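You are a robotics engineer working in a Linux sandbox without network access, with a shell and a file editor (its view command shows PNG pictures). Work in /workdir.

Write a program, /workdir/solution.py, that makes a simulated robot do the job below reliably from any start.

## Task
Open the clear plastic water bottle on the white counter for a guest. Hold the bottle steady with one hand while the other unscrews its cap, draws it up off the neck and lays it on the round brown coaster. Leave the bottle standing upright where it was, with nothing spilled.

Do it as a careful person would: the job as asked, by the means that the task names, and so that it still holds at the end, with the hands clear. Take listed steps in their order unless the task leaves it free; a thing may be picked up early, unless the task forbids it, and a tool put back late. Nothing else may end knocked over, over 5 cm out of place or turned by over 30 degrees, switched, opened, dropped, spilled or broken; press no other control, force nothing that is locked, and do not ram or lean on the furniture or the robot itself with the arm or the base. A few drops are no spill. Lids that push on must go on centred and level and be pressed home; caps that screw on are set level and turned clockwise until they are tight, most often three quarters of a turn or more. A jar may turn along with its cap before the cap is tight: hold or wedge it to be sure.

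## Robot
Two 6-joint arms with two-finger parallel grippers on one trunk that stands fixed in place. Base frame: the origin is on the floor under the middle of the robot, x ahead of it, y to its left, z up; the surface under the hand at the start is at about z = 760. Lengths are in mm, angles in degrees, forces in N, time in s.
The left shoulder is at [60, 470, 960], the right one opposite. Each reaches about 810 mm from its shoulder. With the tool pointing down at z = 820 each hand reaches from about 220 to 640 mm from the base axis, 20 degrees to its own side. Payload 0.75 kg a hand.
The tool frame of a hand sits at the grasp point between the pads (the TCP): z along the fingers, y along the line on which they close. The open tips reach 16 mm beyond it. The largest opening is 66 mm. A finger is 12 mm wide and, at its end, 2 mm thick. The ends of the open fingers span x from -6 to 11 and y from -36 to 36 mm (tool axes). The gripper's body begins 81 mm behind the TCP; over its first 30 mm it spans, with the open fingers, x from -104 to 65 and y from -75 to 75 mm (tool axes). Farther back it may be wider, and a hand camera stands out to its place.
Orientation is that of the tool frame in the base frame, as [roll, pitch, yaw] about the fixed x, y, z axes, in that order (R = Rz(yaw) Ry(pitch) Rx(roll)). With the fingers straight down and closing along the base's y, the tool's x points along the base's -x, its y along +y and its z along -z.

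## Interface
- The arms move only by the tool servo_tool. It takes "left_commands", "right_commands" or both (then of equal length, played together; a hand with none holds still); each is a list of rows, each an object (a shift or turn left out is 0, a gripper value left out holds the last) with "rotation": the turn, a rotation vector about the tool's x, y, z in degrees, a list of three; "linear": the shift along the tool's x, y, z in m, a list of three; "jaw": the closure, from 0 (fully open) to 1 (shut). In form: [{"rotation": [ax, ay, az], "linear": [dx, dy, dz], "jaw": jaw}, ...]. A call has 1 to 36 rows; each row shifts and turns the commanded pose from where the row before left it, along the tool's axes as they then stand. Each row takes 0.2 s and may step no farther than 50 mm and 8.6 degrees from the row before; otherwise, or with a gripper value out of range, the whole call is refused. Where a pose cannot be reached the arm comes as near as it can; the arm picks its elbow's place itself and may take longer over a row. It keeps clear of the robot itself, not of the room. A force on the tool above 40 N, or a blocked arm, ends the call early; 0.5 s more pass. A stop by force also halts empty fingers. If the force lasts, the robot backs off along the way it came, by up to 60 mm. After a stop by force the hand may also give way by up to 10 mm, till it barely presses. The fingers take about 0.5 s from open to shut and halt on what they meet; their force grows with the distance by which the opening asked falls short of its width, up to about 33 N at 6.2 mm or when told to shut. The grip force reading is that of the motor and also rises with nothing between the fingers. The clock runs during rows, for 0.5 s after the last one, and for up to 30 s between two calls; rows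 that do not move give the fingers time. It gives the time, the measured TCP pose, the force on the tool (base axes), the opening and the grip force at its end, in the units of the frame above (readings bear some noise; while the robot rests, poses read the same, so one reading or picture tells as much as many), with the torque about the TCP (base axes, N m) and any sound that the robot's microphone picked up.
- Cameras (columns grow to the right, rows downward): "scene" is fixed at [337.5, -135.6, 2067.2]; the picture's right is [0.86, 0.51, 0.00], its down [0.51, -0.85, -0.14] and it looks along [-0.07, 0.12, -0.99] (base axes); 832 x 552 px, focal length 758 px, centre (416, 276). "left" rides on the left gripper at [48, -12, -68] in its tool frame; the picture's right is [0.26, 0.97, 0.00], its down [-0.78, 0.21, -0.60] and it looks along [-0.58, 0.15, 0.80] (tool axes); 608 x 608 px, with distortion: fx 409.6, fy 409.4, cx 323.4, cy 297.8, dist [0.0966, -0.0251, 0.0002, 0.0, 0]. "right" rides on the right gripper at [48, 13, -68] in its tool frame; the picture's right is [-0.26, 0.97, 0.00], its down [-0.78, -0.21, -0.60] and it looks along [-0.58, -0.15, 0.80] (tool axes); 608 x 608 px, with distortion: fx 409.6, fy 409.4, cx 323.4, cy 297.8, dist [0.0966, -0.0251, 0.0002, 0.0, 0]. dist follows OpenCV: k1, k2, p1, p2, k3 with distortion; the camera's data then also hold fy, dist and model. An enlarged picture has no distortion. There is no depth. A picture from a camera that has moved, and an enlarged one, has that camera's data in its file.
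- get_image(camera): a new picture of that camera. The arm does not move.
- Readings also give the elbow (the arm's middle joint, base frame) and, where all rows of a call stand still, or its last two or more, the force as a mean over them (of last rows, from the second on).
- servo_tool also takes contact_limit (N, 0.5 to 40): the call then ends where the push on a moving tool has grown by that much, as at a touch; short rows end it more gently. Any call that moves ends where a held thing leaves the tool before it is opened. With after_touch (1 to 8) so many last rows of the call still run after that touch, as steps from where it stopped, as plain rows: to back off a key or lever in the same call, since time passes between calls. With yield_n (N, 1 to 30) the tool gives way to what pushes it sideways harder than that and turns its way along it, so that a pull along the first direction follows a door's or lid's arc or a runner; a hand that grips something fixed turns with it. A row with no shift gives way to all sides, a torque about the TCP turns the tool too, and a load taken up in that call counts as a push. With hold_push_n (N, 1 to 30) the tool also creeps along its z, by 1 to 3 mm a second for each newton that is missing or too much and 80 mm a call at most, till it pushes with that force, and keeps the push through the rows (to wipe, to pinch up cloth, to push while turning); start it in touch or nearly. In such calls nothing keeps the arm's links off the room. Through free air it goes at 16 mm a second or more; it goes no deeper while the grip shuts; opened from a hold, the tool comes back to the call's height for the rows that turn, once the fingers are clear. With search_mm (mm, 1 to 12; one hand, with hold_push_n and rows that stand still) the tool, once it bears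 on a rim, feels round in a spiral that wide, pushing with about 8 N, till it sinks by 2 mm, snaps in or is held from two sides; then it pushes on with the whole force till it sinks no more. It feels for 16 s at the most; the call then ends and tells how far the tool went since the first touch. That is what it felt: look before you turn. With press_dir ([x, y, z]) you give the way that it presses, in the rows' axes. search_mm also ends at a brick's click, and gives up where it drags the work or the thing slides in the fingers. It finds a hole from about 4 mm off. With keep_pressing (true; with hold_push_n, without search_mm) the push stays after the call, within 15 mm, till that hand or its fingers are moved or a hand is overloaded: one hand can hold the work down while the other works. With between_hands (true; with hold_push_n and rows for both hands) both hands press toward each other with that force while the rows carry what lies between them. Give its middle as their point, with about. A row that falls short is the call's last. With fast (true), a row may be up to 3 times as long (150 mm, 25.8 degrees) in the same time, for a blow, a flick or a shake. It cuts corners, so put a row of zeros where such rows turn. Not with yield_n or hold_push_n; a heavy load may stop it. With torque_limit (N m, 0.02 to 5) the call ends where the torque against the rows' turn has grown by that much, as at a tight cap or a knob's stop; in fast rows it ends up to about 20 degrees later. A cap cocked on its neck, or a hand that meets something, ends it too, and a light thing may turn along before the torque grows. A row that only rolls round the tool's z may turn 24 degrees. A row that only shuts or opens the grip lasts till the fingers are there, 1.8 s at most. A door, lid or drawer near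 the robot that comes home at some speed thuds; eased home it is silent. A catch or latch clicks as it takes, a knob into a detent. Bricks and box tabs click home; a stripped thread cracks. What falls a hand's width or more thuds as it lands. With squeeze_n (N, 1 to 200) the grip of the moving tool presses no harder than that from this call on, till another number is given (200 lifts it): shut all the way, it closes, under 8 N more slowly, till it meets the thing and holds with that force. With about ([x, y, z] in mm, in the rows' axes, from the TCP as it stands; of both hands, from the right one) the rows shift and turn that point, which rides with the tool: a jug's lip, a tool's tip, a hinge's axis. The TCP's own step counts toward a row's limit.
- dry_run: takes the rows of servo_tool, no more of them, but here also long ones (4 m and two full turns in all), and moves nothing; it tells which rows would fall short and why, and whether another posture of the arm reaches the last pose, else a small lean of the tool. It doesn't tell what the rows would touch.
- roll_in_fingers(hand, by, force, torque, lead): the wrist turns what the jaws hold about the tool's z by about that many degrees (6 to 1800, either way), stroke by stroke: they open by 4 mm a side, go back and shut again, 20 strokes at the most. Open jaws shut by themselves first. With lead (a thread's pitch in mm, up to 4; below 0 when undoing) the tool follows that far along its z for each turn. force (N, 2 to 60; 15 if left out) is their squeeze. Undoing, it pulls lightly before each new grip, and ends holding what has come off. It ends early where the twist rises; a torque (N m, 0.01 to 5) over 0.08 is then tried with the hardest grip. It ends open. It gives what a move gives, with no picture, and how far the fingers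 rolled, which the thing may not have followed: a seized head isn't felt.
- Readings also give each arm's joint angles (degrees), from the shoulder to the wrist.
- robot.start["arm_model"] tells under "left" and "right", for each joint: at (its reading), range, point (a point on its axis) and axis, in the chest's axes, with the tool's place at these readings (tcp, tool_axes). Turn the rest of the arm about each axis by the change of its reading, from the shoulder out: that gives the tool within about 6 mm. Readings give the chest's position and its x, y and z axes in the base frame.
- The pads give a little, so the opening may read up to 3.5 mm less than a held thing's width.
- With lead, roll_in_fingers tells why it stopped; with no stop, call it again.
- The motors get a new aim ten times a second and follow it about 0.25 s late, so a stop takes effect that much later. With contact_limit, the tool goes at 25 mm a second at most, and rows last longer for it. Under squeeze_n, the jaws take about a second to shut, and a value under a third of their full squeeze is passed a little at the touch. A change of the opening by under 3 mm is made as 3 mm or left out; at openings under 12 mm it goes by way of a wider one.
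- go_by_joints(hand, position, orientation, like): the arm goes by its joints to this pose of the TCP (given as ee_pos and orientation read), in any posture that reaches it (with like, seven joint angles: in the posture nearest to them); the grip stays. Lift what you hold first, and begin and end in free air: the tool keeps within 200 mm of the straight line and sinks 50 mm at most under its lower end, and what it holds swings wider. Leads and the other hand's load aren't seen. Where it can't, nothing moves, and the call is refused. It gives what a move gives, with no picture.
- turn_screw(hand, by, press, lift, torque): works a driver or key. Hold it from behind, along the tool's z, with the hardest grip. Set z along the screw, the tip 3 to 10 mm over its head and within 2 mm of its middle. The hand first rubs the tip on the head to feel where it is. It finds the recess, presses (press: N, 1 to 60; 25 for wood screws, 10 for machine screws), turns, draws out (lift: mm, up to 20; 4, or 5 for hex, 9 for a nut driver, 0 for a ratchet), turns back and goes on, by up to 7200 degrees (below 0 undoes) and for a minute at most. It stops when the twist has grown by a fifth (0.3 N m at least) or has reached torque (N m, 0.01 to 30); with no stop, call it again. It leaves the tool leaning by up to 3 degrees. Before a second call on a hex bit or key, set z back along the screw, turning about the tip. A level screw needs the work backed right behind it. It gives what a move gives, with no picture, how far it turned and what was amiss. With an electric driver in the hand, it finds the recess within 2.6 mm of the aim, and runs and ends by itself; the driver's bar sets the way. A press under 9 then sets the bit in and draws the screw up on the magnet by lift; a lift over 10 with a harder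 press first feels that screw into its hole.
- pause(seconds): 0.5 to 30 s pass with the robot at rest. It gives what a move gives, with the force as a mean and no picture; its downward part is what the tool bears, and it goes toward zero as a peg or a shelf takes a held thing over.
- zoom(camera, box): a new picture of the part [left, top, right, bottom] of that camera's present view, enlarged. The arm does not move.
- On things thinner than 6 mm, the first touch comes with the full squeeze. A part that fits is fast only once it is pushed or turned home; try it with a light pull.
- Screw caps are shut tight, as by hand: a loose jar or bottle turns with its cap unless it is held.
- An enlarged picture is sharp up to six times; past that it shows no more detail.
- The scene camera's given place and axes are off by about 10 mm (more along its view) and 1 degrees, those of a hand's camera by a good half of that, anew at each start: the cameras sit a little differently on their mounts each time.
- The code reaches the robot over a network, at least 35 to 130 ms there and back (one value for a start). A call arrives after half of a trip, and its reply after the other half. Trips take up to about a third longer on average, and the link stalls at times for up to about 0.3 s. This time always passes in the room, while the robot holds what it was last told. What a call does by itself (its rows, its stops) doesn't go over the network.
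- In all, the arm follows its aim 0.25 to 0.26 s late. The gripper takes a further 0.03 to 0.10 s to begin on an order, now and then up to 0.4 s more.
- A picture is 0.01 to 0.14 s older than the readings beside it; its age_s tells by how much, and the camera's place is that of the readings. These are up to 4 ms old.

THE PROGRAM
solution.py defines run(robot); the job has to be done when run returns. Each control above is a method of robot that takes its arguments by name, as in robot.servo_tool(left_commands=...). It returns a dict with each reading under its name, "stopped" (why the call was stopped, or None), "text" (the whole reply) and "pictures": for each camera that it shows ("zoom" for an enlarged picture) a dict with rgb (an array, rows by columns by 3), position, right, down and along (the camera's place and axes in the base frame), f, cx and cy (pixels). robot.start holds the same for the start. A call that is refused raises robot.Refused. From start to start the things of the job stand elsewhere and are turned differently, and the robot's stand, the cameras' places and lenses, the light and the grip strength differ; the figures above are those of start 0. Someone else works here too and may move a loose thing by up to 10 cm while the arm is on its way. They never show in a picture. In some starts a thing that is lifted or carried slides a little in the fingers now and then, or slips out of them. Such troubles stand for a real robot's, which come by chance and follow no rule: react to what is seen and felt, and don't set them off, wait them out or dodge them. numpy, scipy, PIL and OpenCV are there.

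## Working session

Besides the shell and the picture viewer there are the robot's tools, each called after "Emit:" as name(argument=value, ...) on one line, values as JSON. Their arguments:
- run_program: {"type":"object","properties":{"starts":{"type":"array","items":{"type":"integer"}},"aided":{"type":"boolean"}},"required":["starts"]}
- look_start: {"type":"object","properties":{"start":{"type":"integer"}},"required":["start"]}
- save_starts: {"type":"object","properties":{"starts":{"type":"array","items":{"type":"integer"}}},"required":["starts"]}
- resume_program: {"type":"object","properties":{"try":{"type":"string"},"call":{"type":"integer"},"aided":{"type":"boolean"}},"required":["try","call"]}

Start 0 reads:
time: 0.0
left_ee_pos: [260.0, 129.2, 1078.7]
left_orientation: [179.3, -0.4, -180.0]
left_wrist_force: [-0.1, -0.4, 0.1]
left_torque: [-0.05, 0.0, -0.03]
left_opening: 66.0
left_finger_force: 0.0
left_joint angles: [59.6, 7.7, 0.0, 76.7, 0.0, 96.4, 59.5]
left_elbow: [110.1, 383.9, 1248.9]
right_ee_pos: [276.6, -89.3, 1078.8]
right_orientation: [-179.4, -0.3, -180.0]
right_wrist_force: [-0.2, -0.2, 0.0]
right_torque: [0.05, 0.02, -0.01]
right_opening: 66.0
right_finger_force: 0.0
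right_joint angles: [60.4, 17.0, 0.0, 63.7, 0.0, 100.1, 60.4]
right_elbow: [130.9, -344.0, 1230.0]
chest position: [-0.0, 0.1, 960.1]
chest axes: [[1.0, 0.0, 0.0], [0.0, 1.0, 0.0], [0.0, 0.0, 1.0]]
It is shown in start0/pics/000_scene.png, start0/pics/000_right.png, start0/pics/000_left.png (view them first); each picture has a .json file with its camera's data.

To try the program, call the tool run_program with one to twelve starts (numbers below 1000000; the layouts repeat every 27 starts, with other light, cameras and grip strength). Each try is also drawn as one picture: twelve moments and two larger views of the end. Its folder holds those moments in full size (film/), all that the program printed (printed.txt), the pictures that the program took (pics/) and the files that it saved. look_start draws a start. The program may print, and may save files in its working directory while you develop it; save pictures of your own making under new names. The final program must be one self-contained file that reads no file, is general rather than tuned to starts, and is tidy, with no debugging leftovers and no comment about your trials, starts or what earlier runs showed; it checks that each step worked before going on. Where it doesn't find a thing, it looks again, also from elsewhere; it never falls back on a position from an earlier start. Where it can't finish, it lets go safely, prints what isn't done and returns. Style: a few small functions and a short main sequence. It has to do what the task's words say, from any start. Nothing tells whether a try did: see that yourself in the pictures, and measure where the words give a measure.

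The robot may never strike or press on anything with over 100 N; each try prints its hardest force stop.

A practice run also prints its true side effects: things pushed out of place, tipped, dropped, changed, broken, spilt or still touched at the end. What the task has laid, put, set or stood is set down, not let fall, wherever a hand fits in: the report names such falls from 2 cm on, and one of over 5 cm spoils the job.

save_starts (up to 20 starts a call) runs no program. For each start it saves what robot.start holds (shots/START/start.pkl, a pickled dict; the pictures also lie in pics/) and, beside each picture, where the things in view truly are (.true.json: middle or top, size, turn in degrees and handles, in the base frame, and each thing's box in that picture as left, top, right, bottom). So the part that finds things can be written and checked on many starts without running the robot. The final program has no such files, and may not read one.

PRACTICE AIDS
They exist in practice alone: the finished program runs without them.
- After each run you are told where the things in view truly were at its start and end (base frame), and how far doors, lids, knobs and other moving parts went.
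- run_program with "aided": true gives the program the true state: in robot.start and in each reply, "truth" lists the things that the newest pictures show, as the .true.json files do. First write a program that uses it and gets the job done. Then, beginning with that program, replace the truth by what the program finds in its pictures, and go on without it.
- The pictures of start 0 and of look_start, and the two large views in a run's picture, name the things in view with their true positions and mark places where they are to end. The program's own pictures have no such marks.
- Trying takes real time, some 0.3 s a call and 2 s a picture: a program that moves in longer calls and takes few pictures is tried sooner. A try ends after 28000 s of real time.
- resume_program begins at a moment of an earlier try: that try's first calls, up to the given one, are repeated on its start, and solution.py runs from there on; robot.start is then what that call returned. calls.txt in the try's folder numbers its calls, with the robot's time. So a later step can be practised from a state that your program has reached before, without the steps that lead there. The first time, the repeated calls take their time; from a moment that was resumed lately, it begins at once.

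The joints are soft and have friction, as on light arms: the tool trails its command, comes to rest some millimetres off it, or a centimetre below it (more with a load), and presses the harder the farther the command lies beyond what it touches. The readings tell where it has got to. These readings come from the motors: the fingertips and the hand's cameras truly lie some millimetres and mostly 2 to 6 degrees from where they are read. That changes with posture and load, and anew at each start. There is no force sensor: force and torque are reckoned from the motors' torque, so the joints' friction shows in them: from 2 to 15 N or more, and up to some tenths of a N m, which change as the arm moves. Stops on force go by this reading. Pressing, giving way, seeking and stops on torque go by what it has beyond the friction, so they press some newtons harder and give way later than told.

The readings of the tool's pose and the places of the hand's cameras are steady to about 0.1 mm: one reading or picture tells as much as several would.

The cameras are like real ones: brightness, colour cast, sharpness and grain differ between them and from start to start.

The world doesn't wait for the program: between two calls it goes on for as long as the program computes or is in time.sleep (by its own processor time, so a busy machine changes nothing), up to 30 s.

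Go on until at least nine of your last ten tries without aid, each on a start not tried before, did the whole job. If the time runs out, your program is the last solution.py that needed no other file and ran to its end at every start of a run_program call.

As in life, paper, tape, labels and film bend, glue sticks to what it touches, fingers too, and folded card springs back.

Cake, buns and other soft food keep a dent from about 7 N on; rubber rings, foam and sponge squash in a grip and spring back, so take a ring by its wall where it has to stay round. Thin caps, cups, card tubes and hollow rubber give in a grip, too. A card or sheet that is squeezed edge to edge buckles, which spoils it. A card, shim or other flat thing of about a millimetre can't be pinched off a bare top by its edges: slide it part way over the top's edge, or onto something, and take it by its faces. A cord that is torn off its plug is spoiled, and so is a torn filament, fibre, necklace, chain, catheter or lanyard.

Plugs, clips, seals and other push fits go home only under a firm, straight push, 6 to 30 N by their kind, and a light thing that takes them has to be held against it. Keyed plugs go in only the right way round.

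```bash
cd /workdir; ls -laR . | head -50; cat start0/pics/*.json; nproc; python3 -V; pip list 2>/dev/null | head -50
```

```text
.:
total 16
drwxr-xr-x  4 agent agent 4096 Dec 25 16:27 .
drwxr-xr-x 22 root  root  4096 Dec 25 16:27 ..
drwxr-xr-x  2 agent agent 4096 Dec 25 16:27 pics
drwxr-xr-x  3 agent agent 4096 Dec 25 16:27 start0

./pics:
total 8
drwxr-xr-x 2 agent agent 4096 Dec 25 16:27 .
drwxr-xr-x 4 agent agent 4096 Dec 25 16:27 ..

./start0:
total 12
drwxr-xr-x 3 agent agent 4096 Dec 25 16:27 .
drwxr-xr-x 4 agent agent 4096 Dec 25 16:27 ..
drwxr-xr-x 2 agent agent 4096 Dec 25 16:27 pics

./start0/pics:
total 1636
drwxr-xr-x 2 agent agent   4096 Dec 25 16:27 .
drwxr-xr-x 3 agent agent   4096 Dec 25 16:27 ..
-rw-r--r-- 1 agent agent    270 Jan  1  1970 000_left.json
-rw-r--r-- 1 agent agent 494169 Jan  1  1970 000_left.png
-rw-r--r-- 1 agent agent    269 Jan  1  1970 000_right.json
-rw-r--r-- 1 agent agent 463742 Jan  1  1970 000_right.png
-rw-r--r-- 1 agent agent    194 Jan  1  1970 000_scene.json
-rw-r--r-- 1 agent agent 689196 Jan  1  1970 000_scene.png
{"position": [212.0, 116.6, 1146.8], "right": [-0.2552, 0.9668, 0.013], "down": [0.7798, 0.1979, 0.5939], "along": [0.5716, 0.1618, -0.8044], "f": 409.6, "cx": 323.4, "cy": 297.8, "fy": 409.4, "dist": [0.0966, -0.0251, 0.0002, 0.0, 0], "model": "radial", "age_s": 0.123}{"position": [230.9, -77.3, 1146.7], "right": [0.2566, 0.9665, -0.012], "down": [0.779, -0.1994, 0.5946], "along": [0.5722, -0.162, -0.804], "f": 409.6, "cx": 323.4, "cy": 297.8, "fy": 409.4, "dist": [0.0966, -0.0251, 0.0002, 0.0, 0], "model": "radial", "age_s": 0.117}{"position": [337.5, -135.6, 2067.2], "right": [0.8589, 0.5121, 0.0], "down": [0.5071, -0.8505, -0.1397], "along": [-0.0715, 0.12, -0.9902], "f": 758.3, "cx": 416.0, "cy": 276.0, "age_s":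 0.112}2
Python 3.13.15
```

View /workdir/start0/pics/000_scene.png

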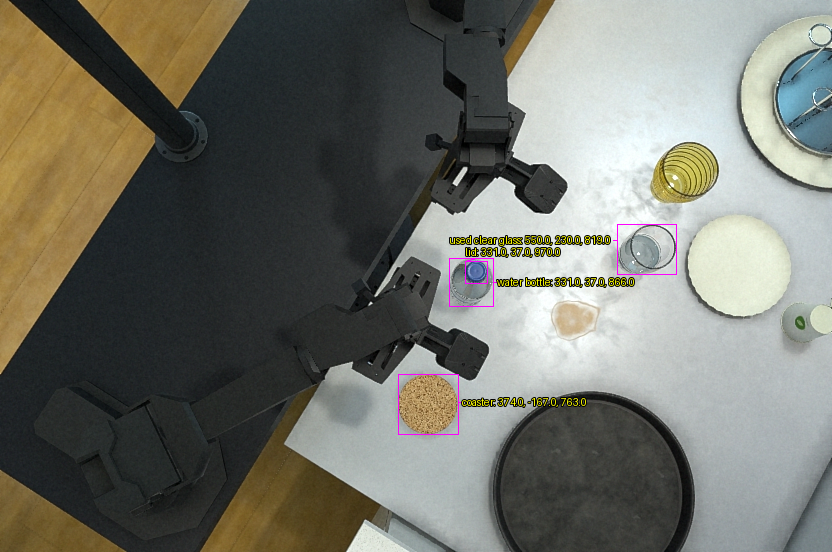

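View /workdir/start0/pics/000_right.png

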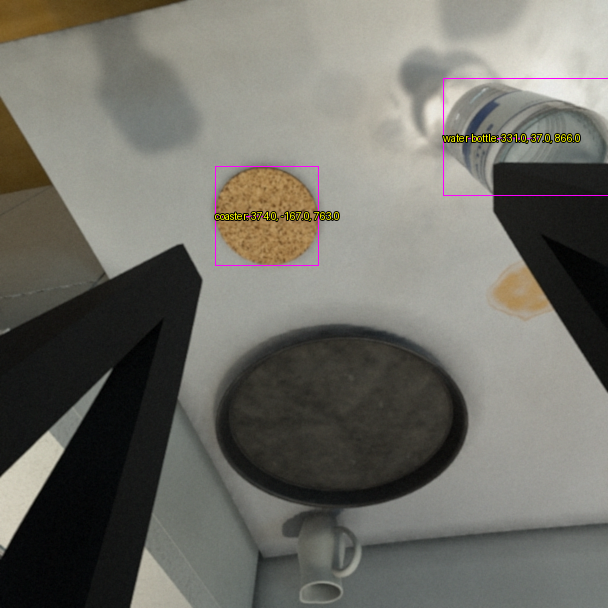

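View /workdir/start0/pics/000_left.png

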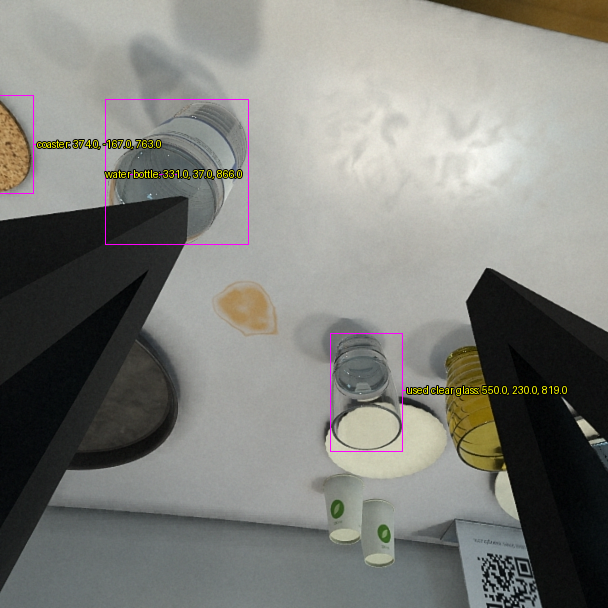

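Emit:
save_starts(starts=[0,1,2,3,4,5,6,7,8,9,10,11,12,13,14,15,16,17,18,19])

```text
shots/0: start.pkl, pics/000_scene.true.json, pics/000_right.true.json, pics/000_left.true.json
shots/1: start.pkl, pics/000_scene.true.json, pics/000_right.true.json, pics/000_left.true.json
shots/2: start.pkl, pics/000_scene.true.json, pics/000_right.true.json, pics/000_left.true.json
shots/3: start.pkl, pics/000_scene.true.json, pics/000_right.true.json, pics/000_left.true.json
shots/4: start.pkl, pics/000_scene.true.json, pics/000_right.true.json, pics/000_left.true.json
shots/5: start.pkl, pics/000_scene.true.json, pics/000_right.true.json, pics/000_left.true.json
shots/6: start.pkl, pics/000_scene.true.json, pics/000_right.true.json, pics/000_left.true.json
shots/7: start.pkl, pics/000_scene.true.json, pics/000_right.true.json, pics/000_left.true.json
shots/8: start.pkl, pics/000_scene.true.json, pics/000_right.true.json, pics/000_left.true.json
shots/9: start.pkl, pics/000_scene.true.json, pics/000_right.true.json, pics/000_left.true.json
shots/10: start.pkl, pics/000_scene.true.json, pics/000_right.true.json, pics/000_left.true.json
shots/11: start.pkl, pics/000_scene.true.json, pics/000_right.true.json, pics/000_left.true.json
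shots/12: start.pkl, pics/000_scene.true.json, pics/000_right.true.json, pics/000_left.true.json
shots/13: start.pkl, pics/000_scene.true.json, pics/000_right.true.json, pics/000_left.true.json
shots/14: start.pkl, pics/000_scene.true.json, pics/000_right.true.json, pics/000_left.true.json
shots/15: start.pkl, pics/000_scene.true.json, pics/000_right.true.json, pics/000_left.true.json
shots/16: start.pkl, pics/000_scene.true.json, pics/000_right.true.json, pics/000_left.true.json
shots/17: start.pkl, pics/000_scene.true.json, pics/000_right.true.json, pics/000_left.true.json
shots/18: start.pkl, pics/000_scene.true.json, pics/000_right.true.json, pics/000_left.true.json
shots/19: start.pkl, pics/000_scene.true.json, pics/000_right.true.json, pics/000_left.true.json
```

```bash
cd /workdir; ls -R shots/0; cat shots/0/pics/*.true.json; python3 -c "
import pickle
s=pickle.load(open('shots/0/start.pkl','rb'))
for k,v in s.items():
    if k=='pictures':
        for c,p in v.items(): print(c,{a:(b if a!='rgb' else b.shape) for a,b in p.items()})
    else: print(k,':',v)
"
```

```text
shots/0:
pics
start.pkl

shots/0/pics:
000_left.json
000_left.png
000_left.true.json
000_right.json
000_right.png
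000_right.true.json
000_scene.json
000_scene.png
000_scene.true.json
{"time_s": 0.0, "things": [{"name": "water bottle", "centre": [331.0, 37.0, 866.0], "size": [64.0, 64.0, 213.0], "yaw": 2.0, "tilt": 0, "foot_top_z": [760.0, 973.0], "box": [105, 99, 248, 244]}, {"name": "coaster", "centre": [374.0, -167.0, 763.0], "size": [100.0, 100.0, 6.0], "yaw": 149.0, "tilt": 0, "foot_top_z": [760.0, 766.0], "box": [-6, 95, 33, 193]}, {"name": "lid", "centre": [331.0, 37.0, 970.0], "size": [32.0, 32.0, 13.0], "yaw": 2.0, "tilt": 0, "foot_top_z": [963.0, 976.0]}, {"name": "used clear glass", "centre": [550.0, 230.0, 819.0], "size": [74.0, 72.0, 118.0], "yaw": 0.0, "tilt": 0, "foot_top_z": [760.0, 878.0], "box": [330, 333, 402, 451]}]}{"time_s": 0.0, "things": [{"name": "water bottle", "centre": [331.0, 37.0, 866.0], "size": [64.0, 64.0, 213.0], "yaw": 2.0, "tilt": 0, "foot_top_z": [760.0, 973.0], "box": [443, 78, 631, 195]}, {"name": "coaster", "centre": [374.0, -167.0, 763.0], "size": [100.0, 100.0, 6.0], "yaw": 149.0, "tilt": 0, "foot_top_z": [760.0, 766.0], "box": [215, 166, 318, 265]}, {"name": "lid", "centre": [331.0, 37.0, 970.0], "size": [32.0, 32.0, 13.0], "yaw": 2.0, "tilt": 0, "foot_top_z": [963.0, 976.0]}, {"name": "used clear glass", "centre": [550.0, 230.0, 819.0], "size": [74.0, 72.0, 118.0], "yaw": 0.0, "tilt": 0, "foot_top_z": [760.0, 878.0]}]}{"time_s": 0.0, "things": [{"name": "water bottle", "centre": [331.0, 37.0, 866.0], "size": [64.0, 64.0, 213.0], "yaw": 2.0, "tilt": 0, "foot_top_z": [760.0, 973.0], "box": [449, 258, 493, 306]}, {"name": "coaster", "centre": [374.0, -167.0, 763.0], "size": [100.0, 100.0, 6.0], "yaw": 149.0, "tilt": 0, "foot_top_z": [760.0, 766.0], "box": [398, 374, 458, 434]}, {"name": "lid", "centre": [331.0, 37.0, 970.0], "size": [32.0, 32.0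, 13.0], "yaw": 2.0, "tilt": 0, "foot_top_z": [963.0, 976.0], "box": [465, 261, 487, 283]}, {"name": "used clear glass", "centre": [550.0, 230.0, 819.0], "size": [74.0, 72.0, 118.0], "yaw": 0.0, "tilt": 0, "foot_top_z": [760.0, 878.0], "box": [617, 224, 676, 274]}]}stopped : None
text : time: 0.0
left_ee_pos: [260.0, 129.2, 1078.7]
left_orientation: [179.3, -0.4, -180.0]
left_wrist_force: [-0.1, -0.4, 0.1]
left_torque: [-0.05, 0.0, -0.03]
left_opening: 66.0
left_finger_force: 0.0
left_joint angles: [59.6, 7.7, 0.0, 76.7, 0.0, 96.4, 59.5]
left_elbow: [110.1, 383.9, 1248.9]
right_ee_pos: [276.6, -89.3, 1078.8]
right_orientation: [-179.4, -0.3, -180.0]
right_wrist_force: [-0.2, -0.2, 0.0]
right_torque: [0.05, 0.02, -0.01]
right_opening: 66.0
right_finger_force: 0.0
right_joint angles: [60.4, 17.0, 0.0, 63.7, 0.0, 100.1, 60.4]
right_elbow: [130.9, -344.0, 1230.0]
chest position: [-0.0, 0.1, 960.1]
chest axes: [[1.0, 0.0, 0.0], [0.0, 1.0, 0.0], [0.0, 0.0, 1.0]]
time : 0.0
left_ee_pos : [260.0, 129.2, 1078.7]
left_orientation : [179.3, -0.4, -180.0]
left_wrist_force : [-0.1, -0.4, 0.1]
left_torque : [-0.05, 0.0, -0.03]
left_opening : 66.0
left_finger_force : 0.0
left_joint angles : [59.6, 7.7, 0.0, 76.7, 0.0, 96.4, 59.5]
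left_elbow : [110.1, 383.9, 1248.9]
right_ee_pos : [276.6, -89.3, 1078.8]
right_orientation : [-179.4, -0.3, -180.0]
right_wrist_force : [-0.2, -0.2, 0.0]
right_torque : [0.05, 0.02, -0.01]
right_opening : 66.0
right_finger_force : 0.0
right_joint angles : [60.4, 17.0, 0.0, 63.7, 0.0, 100.1, 60.4]
right_elbow : [130.9, -344.0, 1230.0]
chest position : [-0.0, 0.1, 960.1]
chest axes : [[1.0, 0.0, 0.0], [0.0, 1.0, 0.0], [0.0, 0.0, 1.0]]
scene {'position': array([ 337.5, -135.6, 2067.2]), 'right': array([0.8589, 0.5121, 0.    ]), 'down': array([ 0.5071, -0.8505, -0.1397]), 'along': array([-0.0715,  0.12  , -0.9902]), 'f': 758.3, 'cx': 416.0, 'cy': 276.0, 'age_s': 0.112, 'rgb': (552, 832, 3)}
right {'position': array([ 230.9,  -77.3, 1146.7]), 'right': array([ 0.2566,  0.9665, -0.012 ]), 'down': array([ 0.779 , -0.1994,  0.5946]), 'along': array([ 0.5722, -0.162 , -0.804 ]), 'f': 409.6, 'cx': 323.4, 'cy': 297.8, 'fy': 409.4, 'dist': array([ 0.0966, -0.0251,  0.0002,  0.    ,  0.    ]), 'model': 'radial', 'age_s': 0.117, 'rgb': (608, 608, 3)}
left {'position': array([ 212. ,  116.6, 1146.8]), 'right': array([-0.2552,  0.9668,  0.013 ]), 'down': array([0.7798, 0.1979, 0.5939]), 'along': array([ 0.5716,  0.1618, -0.8044]), 'f': 409.6, 'cx': 323.4, 'cy': 297.8, 'fy': 409.4, 'dist': array([ 0.0966, -0.0251,  0.0002,  0.    ,  0.    ]), 'model': 'radial', 'age_s': 0.123, 'rgb': (608, 608, 3)}
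arm_model : {'left': {'at': [59.62, 7.71, 0.0, 76.7, 0.01, 96.36, 59.54], 'range': [[-175.0, 175.0], [-104.0, 70.0], [0.0, 0.0], [2.0, 178.0], [-175.0, 175.0], [-105.0, 126.0], [-175.0, 175.0]], 'point': [[60.0, 470.0, -48.0], [60.0, 470.0, 0.0], [60.0, 470.0, 0.0], [110.2, 384.4, 289.3], [210.9, 212.7, 308.8], [261.2, 126.8, 318.5], [260.5, 128.0, 213.8]], 'axis': [[0.0, 0.0, -1.0], [0.8626, 0.5058, 0.0], [0.0, 0.0, 0.0], [0.8626, 0.5058, 0.0], [-0.5034, 0.8585, -0.0974], [0.8627, 0.5058, -0.0002], [0.007, -0.0114, 0.9999]], 'slides': [False, False, False, False, False, False, False], 'tcp': [259.9, 129.1, 118.8], 'tool_axes': [[-1.0, 0.0006, 0.0062], [0.0007, 0.9999, 0.0114], [-0.0062, 0.0114, -0.9999]]}, 'right': {'at': [60.42, 16.96, 0.0, 63.67, -0.03, 100.1, 60.4], 'range': [[-175.0, 175.0], [-104.0, 70.0], [0.0, 0.0], [2.0, 178.0], [-175.0, 175.0], [-105.0, 126.0], [-175.0, 175.0]], 'point': [[60.0, -470.0, -48.1], [60.0, -470.0, 0.0], [60.0, -470.0, 0.0], [131.3, -344.4, 269.6], [228.7, -172.8, 302.2], [277.4, -87.0, 318.5], [276.8, -88.1, 213.7]], 'axis': [[0.0, 0.0, 1.0], [-0.8696, 0.4937, 0.0], [0.0, 0.0, 0.0], [-0.8696, 0.4937, 0.0], [0.4871, 0.858, 0.1629], [-0.8696, 0.4937, -0.0005], [-0.0058, -0.0112, -0.9999]], 'slides': [False, False, False, False, False, False, False], 'tcp': [276.4, -89.2, 118.7], 'tool_axes': [[-1.0, 0.0006, 0.005], [0.0006, 0.9999, -0.0112], [-0.005, -0.0112, -0.9999]]}}
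```

Emit:
save_starts(starts=[20,21,22,23,24,25,26,27,28,29,30,31,32,33,34,35,36,37,38,39])

```text
shots/20: start.pkl, pics/000_scene.true.json, pics/000_right.true.json, pics/000_left.true.json
shots/21: start.pkl, pics/000_scene.true.json, pics/000_right.true.json, pics/000_left.true.json
shots/22: start.pkl, pics/000_scene.true.json, pics/000_right.true.json, pics/000_left.true.json
shots/23: start.pkl, pics/000_scene.true.json, pics/000_right.true.json, pics/000_left.true.json
shots/24: start.pkl, pics/000_scene.true.json, pics/000_right.true.json, pics/000_left.true.json
shots/25: start.pkl, pics/000_scene.true.json, pics/000_right.true.json, pics/000_left.true.json
shots/26: start.pkl, pics/000_scene.true.json, pics/000_right.true.json, pics/000_left.true.json
shots/27: start.pkl, pics/000_scene.true.json, pics/000_right.true.json, pics/000_left.true.json
shots/28: start.pkl, pics/000_scene.true.json, pics/000_right.true.json, pics/000_left.true.json
shots/29: start.pkl, pics/000_scene.true.json, pics/000_right.true.json, pics/000_left.true.json
shots/30: start.pkl, pics/000_scene.true.json, pics/000_right.true.json, pics/000_left.true.json
shots/31: start.pkl, pics/000_scene.true.json, pics/000_right.true.json, pics/000_left.true.json
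shots/32: start.pkl, pics/000_scene.true.json, pics/000_right.true.json, pics/000_left.true.json
shots/33: start.pkl, pics/000_scene.true.json, pics/000_right.true.json, pics/000_left.true.json
shots/34: start.pkl, pics/000_scene.true.json, pics/000_right.true.json, pics/000_left.true.json
shots/35: start.pkl, pics/000_scene.true.json, pics/000_right.true.json, pics/000_left.true.json
shots/36: start.pkl, pics/000_scene.true.json, pics/000_right.true.json, pics/000_left.true.json
shots/37: start.pkl, pics/000_scene.true.json, pics/000_right.true.json, pics/000_left.true.json
shots/38: start.pkl, pics/000_scene.true.json, pics/000_right.true.json, pics/000_left.true.json
shots/39: start.pkl, pics/000_scene.true.json, pics/000_right.true.json, pics/000_left.true.json
```

```bash
cd /workdir; python3 -c "
import pickle,json,numpy as np
for i in range(40):
    s=pickle.load(open(f'shots/{i}/start.pkl','rb'))
    t=json.load(open(f'shots/{i}/pics/000_scene.true.json'))
    print(i, s['left_ee_pos'],s['right_ee_pos'], s['pictures']['scene']['position'], s['pictures']['scene']['f'], s['chest position'], s['arm_model']['left']['point'][1])
    for th in t['things']: print('    ',th['name'],th['centre'],th['size'],th['foot_top_z'],th.get('box'))
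"
python3 -c "
from PIL import Image
for k in range(0,40,9):
    W=Image.new('RGB',(3*660,3*438))
    for j in range(9):
        if k+j<40: W.paste(Image.open(f'/workdir/shots/{k+j}/pics/000_scene.png').resize((660,438)),((j%3)*660,(j//3)*438))
    W.save(f'/tmp/sheet{k}.png')
"
```

```text
0 [260.0, 129.2, 1078.7] [276.6, -89.3, 1078.8] [ 337.5 -135.6 2067.2] 758.3 [-0.0, 0.1, 960.1] [60.0, 470.0, 0.0]
     water bottle [331.0, 37.0, 866.0] [64.0, 64.0, 213.0] [760.0, 973.0] [449, 258, 493, 306]
     coaster [374.0, -167.0, 763.0] [100.0, 100.0, 6.0] [760.0, 766.0] [398, 374, 458, 434]
     lid [331.0, 37.0, 970.0] [32.0, 32.0, 13.0] [963.0, 976.0] [465, 261, 487, 283]
     used clear glass [550.0, 230.0, 819.0] [74.0, 72.0, 118.0] [760.0, 878.0] [617, 224, 676, 274]
1 [264.7, 118.9, 1079.1] [262.4, -124.6, 1079.5] [ 696.8 -462.3 1400.8] 758.3 [0.0, 0.1, 960.1] [60.0, 470.0, 0.0]
     water bottle [466.0, -2.0, 866.0] [64.0, 64.0, 213.0] [760.0, 973.0] [483, 368, 558, 542]
     coaster [345.0, -54.0, 763.0] [100.0, 100.0, 6.0] [760.0, 766.0] [344, 456, 438, 532]
     lid [466.0, -2.0, 970.0] [32.0, 32.0, 13.0] [963.0, 976.0] [512, 346, 549, 379]
     used clear glass [600.0, 230.0, 819.0] [74.0, 72.0, 118.0] [760.0, 878.0] [693, 346, 779, 464]
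2 [336.6, 368.9, 1080.7] [289.3, -19.2, 1078.0] [ 463.4  -47.5 1822.3] 757.0 [-0.0, -0.1, 959.9] [60.0, 470.0, 0.0]
     water bottle [372.0, 156.0, 866.0] [64.0, 64.0, 213.0] [760.0, 973.0] [519, 315, 585, 377]
     coaster [420.0, -250.0, 763.0] [100.0, 100.0, 6.0] [760.0, 766.0] [231, 434, 305, 510]
     lid [372.0, 156.0, 970.0] [32.0, 32.0, 13.0] [963.0, 976.0] [556, 315, 585, 344]
     amber glass [590.0, 370.0, 821.0] [92.0, 90.0, 122.0] [760.0, 882.0] [720, 427, 821, 505]
     used clear glass [600.0, 230.0, 819.0] [74.0, 72.0, 118.0] [760.0, 878.0] [626, 475, 706, 539]
3 [284.0, 60.4, 1078.3] [265.0, -117.8, 1079.4] [ 283.3 -102.  1762. ] 688.3 [0.0, -0.2, 960.0] [60.0, 470.0, 0.0]
     water bottle [357.0, -34.0, 866.0] [64.0, 64.0, 213.0] [760.0, 973.0] [459, 213, 513, 265]
     coaster [440.0, -337.0, 763.0] [100.0, 100.0, 6.0] [760.0, 766.0] [503, 418, 572, 487]
     lid [357.0, -34.0, 970.0] [32.0, 32.0, 13.0] [963.0, 976.0] [479, 220, 507, 248]
     used clear glass [600.0, 130.0, 819.0] [74.0, 72.0, 118.0] [760.0, 878.0] [629, 84, 705, 151]
4 [264.5, 119.5, 1079.7] [269.6, -105.8, 1080.0] [ 520.4 -197.4 1778. ] 758.3 [-0.0, 0.1, 960.0] [60.0, 470.0, 0.0]
     water bottle [573.0, 3.0, 866.0] [64.0, 64.0, 213.0] [760.0, 973.0] [506, 302, 572, 368]
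     coaster [626.0, -141.0, 763.0] [100.0, 100.0, 6.0] [760.0, 766.0] [479, 423, 556, 503]
     lid [573.0, 3.0, 970.0] [32.0, 32.0, 13.0] [963.0, 976.0] [540, 302, 571, 332]
5 [275.0, 93.3, 1079.1] [299.8, -189.2, 1128.4] [ 492.8   16.1 1688.5] 758.3 [0.1, -0.0, 960.0] [60.0, 470.0, 0.0]
     water bottle [438.0, -63.0, 866.0] [64.0, 64.0, 213.0] [760.0, 973.0] [338, 352, 402, 422]
     coaster [388.0, -186.0, 763.0] [100.0, 100.0, 6.0] [760.0, 766.0] [262, 278, 343, 358]
     lid [438.0, -63.0, 970.0] [32.0, 32.0, 13.0] [963.0, 976.0] [347, 356, 381, 390]
     used clear glass [600.0, 130.0, 819.0] [74.0, 72.0, 118.0] [760.0, 878.0] None
6 [278.6, 81.7, 1078.8] [350.2, -229.1, 1080.3] [-103.8 -363.2 1574.8] 758.3 [0.1, 0.1, 960.1] [60.0, 470.0, 0.0]
     water bottle [302.0, -38.0, 866.0] [64.0, 64.0, 213.0] [760.0, 973.0] [412, 299, 470, 426]
     coaster [434.0, -160.0, 763.0] [100.0, 100.0, 6.0] [760.0, 766.0] [541, 360, 622, 430]
     lid [302.0, -38.0, 970.0] [32.0, 32.0, 13.0] [963.0, 976.0] [429, 280, 459, 311]
     used clear glass [600.0, 180.0, 819.0] [74.0, 72.0, 118.0] [760.0, 878.0] [438, 127, 489, 215]
7 [282.2, 66.3, 1077.6] [271.9, -227.0, 1160.3] [ 469.8  -13.3 1714.3] 758.3 [0.2, -0.0, 959.9] [60.0, 470.0, 0.0]
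     water bottle [406.0, -85.0, 866.0] [64.0, 64.0, 213.0] [760.0, 973.0] [345, 343, 406, 409]
     coaster [486.0, -207.0, 763.0] [100.0, 100.0, 6.0] [760.0, 766.0] [223, 359, 304, 441]
     lid [406.0, -85.0, 970.0] [32.0, 32.0, 13.0] [963.0, 976.0] [355, 348, 387, 381]
     used clear glass [600.0, 180.0, 819.0] [74.0, 72.0, 118.0] [760.0, 878.0] None
8 [314.6, 163.6, 1079.7] [262.3, -123.9, 1079.0] [ -59.8  374.9 1531.7] 758.3 [-0.1, 0.1, 960.1] [60.0, 470.0, 0.0]
     water bottle [338.0, 7.0, 866.0] [64.0, 64.0, 213.0] [760.0, 973.0] [339, 328, 398, 462]
     coaster [338.0, -265.0, 763.0] [100.0, 100.0, 6.0] [760.0, 766.0] [472, 295, 544, 348]
     lid [338.0, 7.0, 970.0] [32.0, 32.0, 13.0] [963.0, 976.0] [350, 307, 381, 337]
     amber glass [590.0, 220.0, 821.0] [92.0, 90.0, 122.0] [760.0, 882.0] [32, 341, 65, 400]
     used clear glass [600.0, 80.0, 819.0] [74.0, 72.0, 118.0] [760.0, 878.0] [167, 289, 215, 379]
9 [271.5, 102.4, 1078.6] [266.7, -113.5, 1106.7] [ 632.6 -117.5 2012.7] 758.3 [0.1, 0.0, 959.9] [60.0, 470.0, 0.0]
     water bottle [353.0, -25.0, 866.0] [64.0, 64.0, 213.0] [760.0, 973.0] [419, 342, 462, 400]
     coaster [369.0, -223.0, 763.0] [100.0, 100.0, 6.0] [760.0, 766.0] [290, 379, 352, 440]
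     lid [353.0, -25.0, 970.0] [32.0, 32.0, 13.0] [963.0, 976.0] [432, 336, 454, 360]
     used clear glass [550.0, 180.0, 819.0] [74.0, 72.0, 118.0] [760.0, 878.0] [568, 448, 628, 502]
     amber glass [540.0, 320.0, 821.0] [92.0, 90.0, 122.0] [760.0, 882.0] [651, 420, 726, 486]
10 [283.5, 62.4, 1079.0] [301.0, -186.5, 1126.0] [ 513.7 -175.4 1708.3] 758.3 [-0.0, 0.1, 959.9] [60.0, 470.0, 0.0]
     water bottle [418.0, -76.0, 866.0] [64.0, 64.0, 213.0] [760.0, 973.0] [450, 401, 513, 472]
     coaster [312.0, -281.0, 763.0] [100.0, 100.0, 6.0] [760.0, 766.0] [258, 371, 336, 450]
     lid [418.0, -76.0, 970.0] [32.0, 32.0, 13.0] [963.0, 976.0] [473, 402, 505, 436]
     used clear glass [600.0, 180.0, 819.0] [74.0, 72.0, 118.0] [760.0, 878.0] [700, 497, 799, 552]
11 [280.4, 75.8, 1078.6] [260.8, -127.4, 1078.7] [ 334.4  -92.4 1789. ] 758.3 [0.1, -0.2, 959.9] [60.0, 470.0, 0.0]
     water bottle [325.0, -21.0, 866.0] [64.0, 64.0, 213.0] [760.0, 973.0] [457, 313, 515, 366]
     coaster [474.0, -348.0, 763.0] [100.0, 100.0, 6.0] [760.0, 766.0] [184, 340, 258, 414]
     lid [325.0, -21.0, 970.0] [32.0, 32.0, 13.0] [963.0, 976.0] [480, 326, 509, 355]
     used clear glass [600.0, 130.0, 819.0] [74.0, 72.0, 118.0] [760.0, 878.0] [517, 545, 548, 552]
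12 [315.5, 161.8, 1078.9] [277.0, -86.5, 1117.4] [ 185.7 -452.9 1541.9] 684.2 [-0.0, -0.0, 960.3] [60.0, 470.0, 0.0]
     water bottle [401.0, 10.0, 866.0] [64.0, 64.0, 213.0] [760.0, 973.0] [487, 256, 547, 372]
     coaster [353.0, -110.0, 763.0] [100.0, 100.0, 6.0] [760.0, 766.0] [460, 402, 541, 478]
     lid [401.0, 10.0, 970.0] [32.0, 32.0, 13.0] [963.0, 976.0] [512, 239, 541, 266]
     used clear glass [550.0, 180.0, 819.0] [74.0, 72.0, 118.0] [760.0, 878.0] [555, 173, 613, 259]
     amber glass [540.0, 320.0, 821.0] [92.0, 90.0, 122.0] [760.0, 882.0] [517, 140, 571, 197]
13 [297.1, 295.0, 1156.4] [285.7, -50.3, 1102.5] [  21.8  117.8 1721. ] 758.3 [-0.0, 0.2, 960.0] [60.0, 470.0, 0.0]
     water bottle [340.0, 103.0, 866.0] [64.0, 64.0, 213.0] [760.0, 973.0] [393, 226, 447, 306]
     coaster [277.0, -113.0, 763.0] [100.0, 100.0, 6.0] [760.0, 766.0] [547, 286, 624, 360]
     lid [340.0, 103.0, 970.0] [32.0, 32.0, 13.0] [963.0, 976.0] [406, 208, 435, 238]
     amber glass [540.0, 320.0, 821.0] [92.0, 90.0, 122.0] [760.0, 882.0] [210, 82, 286, 176]
     used clear glass [550.0, 180.0, 819.0] [74.0, 72.0, 118.0] [760.0, 878.0] [326, 80, 384, 165]
14 [293.5, 298.5, 1128.6] [395.9, -469.4, 1037.0] [ 208.  -157.4 1827.2] 758.3 [0.0, 0.0, 960.1] [60.0, 470.0, 0.0]
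     water bottle [415.0, 138.0, 866.0] [64.0, 64.0, 213.0] [760.0, 973.0] [210, 189, 279, 258]
     coaster [282.0, -269.0, 763.0] [100.0, 100.0, 6.0] [760.0, 766.0] [479, 353, 551, 426]
     lid [415.0, 138.0, 970.0] [32.0, 32.0, 13.0] [963.0, 976.0] [205, 182, 233, 210]
     amber glass [540.0, 320.0, 821.0] [92.0, 90.0, 122.0] [760.0, 882.0] [98, 68, 181, 151]
     used clear glass [550.0, 180.0, 819.0] [74.0, 72.0, 118.0] [760.0, 878.0] [207, 90, 273, 164]
15 [314.9, 161.6, 1079.2] [260.7, -126.8, 1079.6] [ 465.3  494.8 1499.2] 758.3 [-0.0, 0.0, 960.0] [60.0, 470.0, 0.0]
     water bottle [452.0, -6.0, 866.0] [64.0, 64.0, 213.0] [760.0, 973.0] [388, 350, 449, 490]
     coaster [438.0, -180.0, 763.0] [100.0, 100.0, 6.0] [760.0, 766.0] [386, 328, 461, 381]
     lid [452.0, -6.0, 970.0] [32.0, 32.0, 13.0] [963.0, 976.0] [403, 328, 435, 359]
     used clear glass [600.0, 180.0, 819.0] [74.0, 72.0, 118.0] [760.0, 878.0] [233, 538, 294, 552]
     amber glass [590.0, 320.0, 821.0] [92.0, 90.0, 122.0] [760.0, 882.0] None
16 [308.3, 174.8, 1122.4] [285.6, -50.6, 1077.9] [   32.8 -1000.5  1552.3] 758.3 [0.0, 0.2, 960.1] [60.0, 470.0, 0.0]
     water bottle [412.0, 68.0, 866.0] [64.0, 64.0, 213.0] [760.0, 973.0] [465, 224, 504, 332]
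     coaster [307.0, -259.0, 763.0] [100.0, 100.0, 6.0] [760.0, 766.0] [451, 433, 521, 486]
     lid [412.0, 68.0, 970.0] [32.0, 32.0, 13.0] [963.0, 976.0] [478, 212, 497, 227]
     amber glass [590.0, 270.0, 821.0] [92.0, 90.0, 122.0] [760.0, 882.0] [513, 194, 560, 263]
     used clear glass [600.0, 130.0, 819.0] [74.0, 72.0, 118.0] [760.0, 878.0] [549, 228, 591, 298]
17 [311.3, 355.0, 1163.9] [395.8, -469.4, 1036.2] [-597.3  465.8 1580. ] 758.3 [-0.1, -0.1, 960.0] [60.0, 470.0, 0.0]
     water bottle [316.0, 182.0, 866.0] [64.0, 64.0, 213.0] [760.0, 973.0] [306, 319, 351, 434]
     coaster [438.0, 124.0, 763.0] [100.0, 100.0, 6.0] [760.0, 766.0] [347, 355, 367, 388]
     lid [316.0, 182.0, 970.0] [32.0, 32.0, 13.0] [963.0, 976.0] [313, 306, 335, 324]
     used clear glass [262.0, 516.0, 819.0] [74.0, 72.0, 118.0] [760.0, 878.0] [76, 437, 112, 525]
18 [284.8, 55.9, 1078.1] [343.6, -238.2, 1080.0] [ 471.7 -954.6 1603.1] 758.3 [-0.0, 0.1, 960.1] [60.0, 470.0, 0.0]
     water bottle [490.0, -88.0, 866.0] [64.0, 64.0, 213.0] [760.0, 973.0] [433, 289, 477, 404]
     coaster [370.0, -163.0, 763.0] [100.0, 100.0, 6.0] [760.0, 766.0] [340, 398, 407, 449]
     lid [490.0, -88.0, 970.0] [32.0, 32.0, 13.0] [963.0, 976.0] [445, 275, 468, 294]
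     used clear glass [600.0, 130.0, 819.0] [74.0, 72.0, 118.0] [760.0, 878.0] [496, 243, 540, 317]
19 [331.3, 255.6, 1102.1] [395.7, -469.5, 1037.1] [ -89.8  367.9 1508.1] 758.3 [0.1, -0.0, 960.0] [60.0, 470.0, 0.0]
     water bottle [393.0, 139.0, 866.0] [64.0, 64.0, 213.0] [760.0, 973.0] [239, 363, 313, 511]
     coaster [456.0, -200.0, 763.0] [100.0, 100.0, 6.0] [760.0, 766.0] [430, 297, 502, 348]
     lid [393.0, 139.0, 970.0] [32.0, 32.0, 13.0] [963.0, 976.0] [244, 344, 279, 377]
     amber glass [590.0, 320.0, 821.0] [92.0, 90.0, 122.0] [760.0, 882.0] [0, 363, 86, 484]
     used clear glass [600.0, 180.0, 819.0] [74.0, 72.0, 118.0] [760.0, 878.0] [114, 311, 191, 415]
20 [264.5, 120.0, 1079.1] [274.4, -94.5, 1078.8] [ 298.6  486.9 1456.9] 758.3 [0.0, 0.1, 959.9] [60.0, 470.0, 0.0]
     water bottle [399.0, 11.0, 866.0] [64.0, 64.0, 213.0] [760.0, 973.0] [264, 349, 340, 508]
     coaster [356.0, -231.0, 763.0] [100.0, 100.0, 6.0] [760.0, 766.0] [320, 295, 397, 351]
     lid [399.0, 11.0, 970.0] [32.0, 32.0, 13.0] [963.0, 976.0] [271, 328, 308, 363]
     used clear glass [600.0, 230.0, 819.0] [74.0, 72.0, 118.0] [760.0, 878.0] None
21 [410.3, 353.0, 1079.6] [396.1, -470.7, 1036.7] [-462.2  474.9 1853.9] 758.3 [0.0, -0.0, 959.9] [60.0, 470.0, 0.0]
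     water bottle [311.0, 126.0, 866.0] [64.0, 64.0, 213.0] [760.0, 973.0] [353, 337, 393, 427]
     coaster [350.0, -39.0, 763.0] [100.0, 100.0, 6.0] [760.0, 766.0] [416, 344, 469, 385]
     lid [311.0, 126.0, 970.0] [32.0, 32.0, 13.0] [963.0, 976.0] [360, 325, 380, 344]
     amber glass [540.0, 320.0, 821.0] [92.0, 90.0, 122.0] [760.0, 882.0] [194, 309, 247, 382]
     used clear glass [550.0, 180.0, 819.0] [74.0, 72.0, 118.0] [760.0, 878.0] [269, 284, 311, 350]
     paper plate [710.0, 260.0, 768.0] [176.0, 176.0, 16.0] [760.0, 776.0] [184, 272, 271, 327]
22 [368.0, 262.2, 1080.3] [277.9, -83.0, 1078.6] [  -35.5 -1182.9  1769. ] 758.3 [-0.1, 0.2, 960.1] [60.0, 470.0, 0.0]
     water bottle [391.0, 65.0, 866.0] [64.0, 64.0, 213.0] [760.0, 973.0] [453, 258, 485, 344]
     coaster [357.0, -87.0, 763.0] [100.0, 100.0, 6.0] [760.0, 766.0] [450, 366, 500, 400]
     lid [391.0, 65.0, 970.0] [32.0, 32.0, 13.0] [963.0, 976.0] [463, 248, 479, 261]
     used clear glass [550.0, 230.0, 819.0] [74.0, 72.0, 118.0] [760.0, 878.0] [497, 235, 529, 292]
     amber glass [540.0, 370.0, 821.0] [92.0, 90.0, 122.0] [760.0, 882.0] [471, 206, 508, 262]
23 [267.0, 113.3, 1079.0] [266.5, -115.6, 1079.0] [ 490.4 -240.1 1679.5] 758.3 [-0.0, 0.0, 959.8] [60.0, 470.0, 0.0]
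     water bottle [388.0, -39.0, 866.0] [64.0, 64.0, 213.0] [760.0, 973.0] [460, 364, 527, 447]
     coaster [316.0, -212.0, 763.0] [100.0, 100.0, 6.0] [760.0, 766.0] [294, 424, 378, 510]
     lid [388.0, -39.0, 970.0] [32.0, 32.0, 13.0] [963.0, 976.0] [487, 355, 521, 390]
     used clear glass [600.0, 130.0, 819.0] [74.0, 72.0, 118.0] [760.0, 878.0] [687, 416, 786, 494]
24 [279.4, 77.8, 1079.1] [317.5, -156.7, 1079.3] [-115.2  -24.8 1503.7] 330.4 [-0.0, 0.2, 959.9] [60.0, 470.0, 0.0]
     water bottle [470.0, -34.0, 866.0] [64.0, 64.0, 213.0] [760.0, 973.0] [339, 285, 369, 346]
     coaster [408.0, -356.0, 763.0] [100.0, 100.0, 6.0] [760.0, 766.0] [456, 316, 492, 344]
     lid [470.0, -34.0, 970.0] [32.0, 32.0, 13.0] [963.0, 976.0] [341, 276, 355, 289]
     used clear glass [600.0, 130.0, 819.0] [74.0, 72.0, 118.0] [760.0, 878.0] [274, 283, 305, 322]
25 [276.3, 88.5, 1078.5] [274.9, -93.8, 1121.0] [ 544.5   40.2 1716.5] 754.0 [0.1, -0.0, 959.8] [60.0, 470.0, 0.0]
     water bottle [393.0, -6.0, 866.0] [64.0, 64.0, 213.0] [760.0, 973.0] [387, 358, 445, 430]
     coaster [521.0, -174.0, 763.0] [100.0, 100.0, 6.0] [760.0, 766.0] [209, 407, 291, 490]
     lid [393.0, -6.0, 970.0] [32.0, 32.0, 13.0] [963.0, 976.0] [401, 355, 432, 388]
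26 [282.3, 65.4, 1078.1] [315.6, -160.2, 1080.2] [ 354.1  609.1 1120.6] 738.5 [0.1, -0.0, 959.9] [60.0, 470.0, 0.0]
     water bottle [437.0, -42.0, 866.0] [64.0, 64.0, 213.0] [760.0, 973.0] [265, 347, 338, 552]
     coaster [342.0, -220.0, 763.0] [100.0, 100.0, 6.0] [760.0, 766.0] [360, 456, 444, 496]
     lid [437.0, -42.0, 970.0] [32.0, 32.0, 13.0] [963.0, 976.0] [282, 329, 317, 350]
     used clear glass [600.0, 180.0, 819.0] [74.0, 72.0, 118.0] [760.0, 878.0] [0, 542, 52, 552]
27 [261.2, 126.3, 1127.3] [283.6, -61.4, 1078.3] [ 461.6  -71.1 1694.2] 678.2 [0.1, -0.1, 960.1] [60.0, 470.0, 0.0]
     water bottle [331.0, 37.0, 866.0] [64.0, 64.0, 213.0] [760.0, 973.0] [463, 331, 520, 399]
     coaster [374.0, -167.0, 763.0] [100.0, 100.0, 6.0] [760.0, 766.0] [313, 413, 388, 491]
     lid [331.0, 37.0, 970.0] [32.0, 32.0, 13.0] [963.0, 976.0] [484, 328, 514, 358]
     used clear glass [550.0, 230.0, 819.0] [74.0, 72.0, 118.0] [760.0, 878.0] [660, 461, 749, 528]
28 [274.9, 92.3, 1118.6] [315.5, -161.6, 1079.6] [ 690.8 -780.7 1643.9] 758.3 [-0.0, -0.0, 960.1] [60.0, 470.0, 0.0]
     water bottle [466.0, -2.0, 866.0] [64.0, 64.0, 213.0] [760.0, 973.0] [439, 298, 485, 410]
     coaster [345.0, -54.0, 763.0] [100.0, 100.0, 6.0] [760.0, 766.0] [343, 372, 407, 421]
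     lid [466.0, -2.0, 970.0] [32.0, 32.0, 13.0] [963.0, 976.0] [454, 283, 477, 304]
29 [345.1, 372.0, 1136.4] [395.7, -469.4, 1037.1] [ 177.7   54.6 1860.1] 653.4 [-0.3, -0.1, 960.0] [60.0, 470.0, 0.0]
     water bottle [372.0, 156.0, 866.0] [64.0, 64.0, 213.0] [760.0, 973.0] [258, 333, 316, 382]
     coaster [420.0, -250.0, 763.0] [100.0, 100.0, 6.0] [760.0, 766.0] [441, 168, 499, 223]
     lid [372.0, 156.0, 970.0] [32.0, 32.0, 13.0] [963.0, 976.0] [256, 338, 282, 362]
     amber glass [590.0, 370.0, 821.0] [92.0, 90.0, 122.0] [760.0, 882.0] [46, 300, 131, 363]
     used clear glass [600.0, 230.0, 819.0] [74.0, 72.0, 118.0] [760.0, 878.0] [130, 245, 198, 300]
30 [270.6, 104.5, 1078.8] [265.9, -115.5, 1079.3] [ 396.3 -228.1 1769. ] 609.9 [-0.2, 0.1, 960.0] [60.0, 470.0, 0.0]
     water bottle [357.0, -34.0, 866.0] [64.0, 64.0, 213.0] [760.0, 973.0] [446, 253, 484, 308]
     coaster [440.0, -337.0, 763.0] [100.0, 100.0, 6.0] [760.0, 766.0] [370, 444, 433, 510]
     lid [357.0, -34.0, 970.0] [32.0, 32.0, 13.0] [963.0, 976.0] [454, 250, 477, 274]
     used clear glass [600.0, 130.0, 819.0] [74.0, 72.0, 118.0] [760.0, 878.0] [614, 246, 681, 301]
     amber glass [590.0, 270.0, 821.0] [92.0, 90.0, 122.0] [760.0, 882.0] [648, 163, 725, 230]
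31 [317.5, 157.7, 1079.6] [263.0, -122.0, 1111.9] [  249.8 -1191.5  2033.9] 758.3 [-0.1, -0.2, 960.0] [60.0, 470.0, 0.0]
     water bottle [573.0, 3.0, 866.0] [64.0, 64.0, 213.0] [760.0, 973.0] [423, 284, 452, 357]
     coaster [626.0, -141.0, 763.0] [100.0, 100.0, 6.0] [760.0, 766.0] [452, 372, 497, 407]
     lid [573.0, 3.0, 970.0] [32.0, 32.0, 13.0] [963.0, 976.0] [432, 274, 447, 287]
32 [284.8, 54.4, 1078.1] [310.1, -171.0, 1079.4] [ 729.2  449.5 1198.3] 664.2 [-0.0, 0.0, 959.9] [60.0, 470.0, 0.0]
     water bottle [438.0, -63.0, 866.0] [64.0, 64.0, 213.0] [760.0, 973.0] [302, 347, 372, 549]
     coaster [388.0, -186.0, 763.0] [100.0, 100.0, 6.0] [760.0, 766.0] [282, 442, 307, 485]
     lid [438.0, -63.0, 970.0] [32.0, 32.0, 13.0] [963.0, 976.0] [314, 328, 348, 353]
     used clear glass [600.0, 130.0, 819.0] [74.0, 72.0, 118.0] [760.0, 878.0] None
33 [272.3, 100.5, 1079.3] [312.2, -167.2, 1079.6] [-388.8 -633.7 1663. ] 758.3 [0.2, 0.1, 960.0] [60.0, 470.0, 0.0]
     water bottle [302.0, -38.0, 866.0] [64.0, 64.0, 213.0] [760.0, 973.0] [415, 285, 456, 392]
     coaster [434.0, -160.0, 763.0] [100.0, 100.0, 6.0] [760.0, 766.0] [510, 351, 570, 394]
     lid [302.0, -38.0, 970.0] [32.0, 32.0, 13.0] [963.0, 976.0] [426, 271, 446, 290]
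     used clear glass [600.0, 180.0, 819.0] [74.0, 72.0, 118.0] [760.0, 878.0] [433, 195, 470, 261]
34 [284.3, 57.5, 1097.6] [282.0, -214.8, 1138.4] [ 407.2 -183.8 1720.6] 758.3 [0.0, -0.0, 960.1] [60.0, 470.0, 0.0]
     water bottle [406.0, -85.0, 866.0] [64.0, 64.0, 213.0] [760.0, 973.0] [439, 302, 501, 366]
     coaster [486.0, -207.0, 763.0] [100.0, 100.0, 6.0] [760.0, 766.0] [412, 417, 493, 500]
     lid [406.0, -85.0, 970.0] [32.0, 32.0, 13.0] [963.0, 976.0] [462, 307, 494, 339]
     used clear glass [600.0, 180.0, 819.0] [74.0, 72.0, 118.0] [760.0, 878.0] [686, 231, 778, 301]
35 [260.2, 128.8, 1108.4] [259.4, -129.2, 1107.8] [ 224.7  616.6 1233.4] 758.3 [0.1, 0.0, 959.9] [60.0, 470.0, 0.0]
     water bottle [338.0, 7.0, 866.0] [64.0, 64.0, 213.0] [760.0, 973.0] [260, 339, 341, 552]
     coaster [338.0, -265.0, 763.0] [100.0, 100.0, 6.0] [760.0, 766.0] [297, 379, 376, 419]
     lid [338.0, 7.0, 970.0] [32.0, 32.0, 13.0] [963.0, 976.0] [272, 318, 310, 346]
36 [264.8, 119.2, 1099.5] [260.1, -128.4, 1126.2] [ 505.5   21.8 1685.1] 758.3 [0.1, -0.2, 960.1] [60.0, 470.0, 0.0]
     water bottle [353.0, -25.0, 866.0] [64.0, 64.0, 213.0] [760.0, 973.0] [379, 415, 442, 494]
     coaster [369.0, -223.0, 763.0] [100.0, 100.0, 6.0] [760.0, 766.0] [207, 393, 292, 477]
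     lid [353.0, -25.0, 970.0] [32.0, 32.0, 13.0] [963.0, 976.0] [392, 412, 427, 448]
     used clear glass [550.0, 180.0, 819.0] [74.0, 72.0, 118.0] [760.0, 878.0] None
     amber glass [540.0, 320.0, 821.0] [92.0, 90.0, 122.0] [760.0, 882.0] None
37 [283.0, 65.7, 1078.8] [300.9, -186.3, 1080.2] [ 871.2  964.3 1840.6] 758.3 [-0.1, 0.1, 960.0] [60.0, 470.0, 0.0]
     water bottle [418.0, -76.0, 866.0] [64.0, 64.0, 213.0] [760.0, 973.0] [355, 317, 389, 405]
     coaster [312.0, -281.0, 763.0] [100.0, 100.0, 6.0] [760.0, 766.0] [356, 309, 400, 337]
     lid [418.0, -76.0, 970.0] [32.0, 32.0, 13.0] [963.0, 976.0] [361, 306, 378, 321]
     used clear glass [600.0, 180.0, 819.0] [74.0, 72.0, 118.0] [760.0, 878.0] [314, 460, 360, 536]
38 [275.0, 93.7, 1079.0] [308.1, -175.5, 1114.8] [ 346.5  -67.7 1781.6] 758.3 [0.0, -0.0, 960.0] [60.0, 470.0, 0.0]
     water bottle [325.0, -21.0, 866.0] [64.0, 64.0, 213.0] [760.0, 973.0] [430, 308, 486, 363]
     coaster [474.0, -348.0, 763.0] [100.0, 100.0, 6.0] [760.0, 766.0] [150, 331, 221, 406]
     lid [325.0, -21.0, 970.0] [32.0, 32.0, 13.0] [963.0, 976.0] [449, 320, 479, 349]
     used clear glass [600.0, 130.0, 819.0] [74.0, 72.0, 118.0] [760.0, 878.0] None
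     amber glass [590.0, 270.0, 821.0] [92.0, 90.0, 122.0] [760.0, 882.0] None
39 [272.2, 100.5, 1078.2] [315.0, -162.1, 1080.0] [ 515.1 -781.6 1700. ] 758.3 [-0.0, 0.2, 960.0] [60.0, 470.0, 0.0]
     water bottle [401.0, 10.0, 866.0] [64.0, 64.0, 213.0] [760.0, 973.0] [453, 276, 500, 381]
     coaster [353.0, -110.0, 763.0] [100.0, 100.0, 6.0] [760.0, 766.0] [391, 391, 458, 447]
     lid [401.0, 10.0, 970.0] [32.0, 32.0, 13.0] [963.0, 976.0] [470, 261, 493, 282]
     used clear glass [550.0, 180.0, 819.0] [74.0, 72.0, 118.0] [760.0, 878.0] [562, 248, 612, 324]
     amber glass [540.0, 320.0, 821.0] [92.0, 90.0, 122.0] [760.0, 882.0] [564, 192, 619, 258]
```

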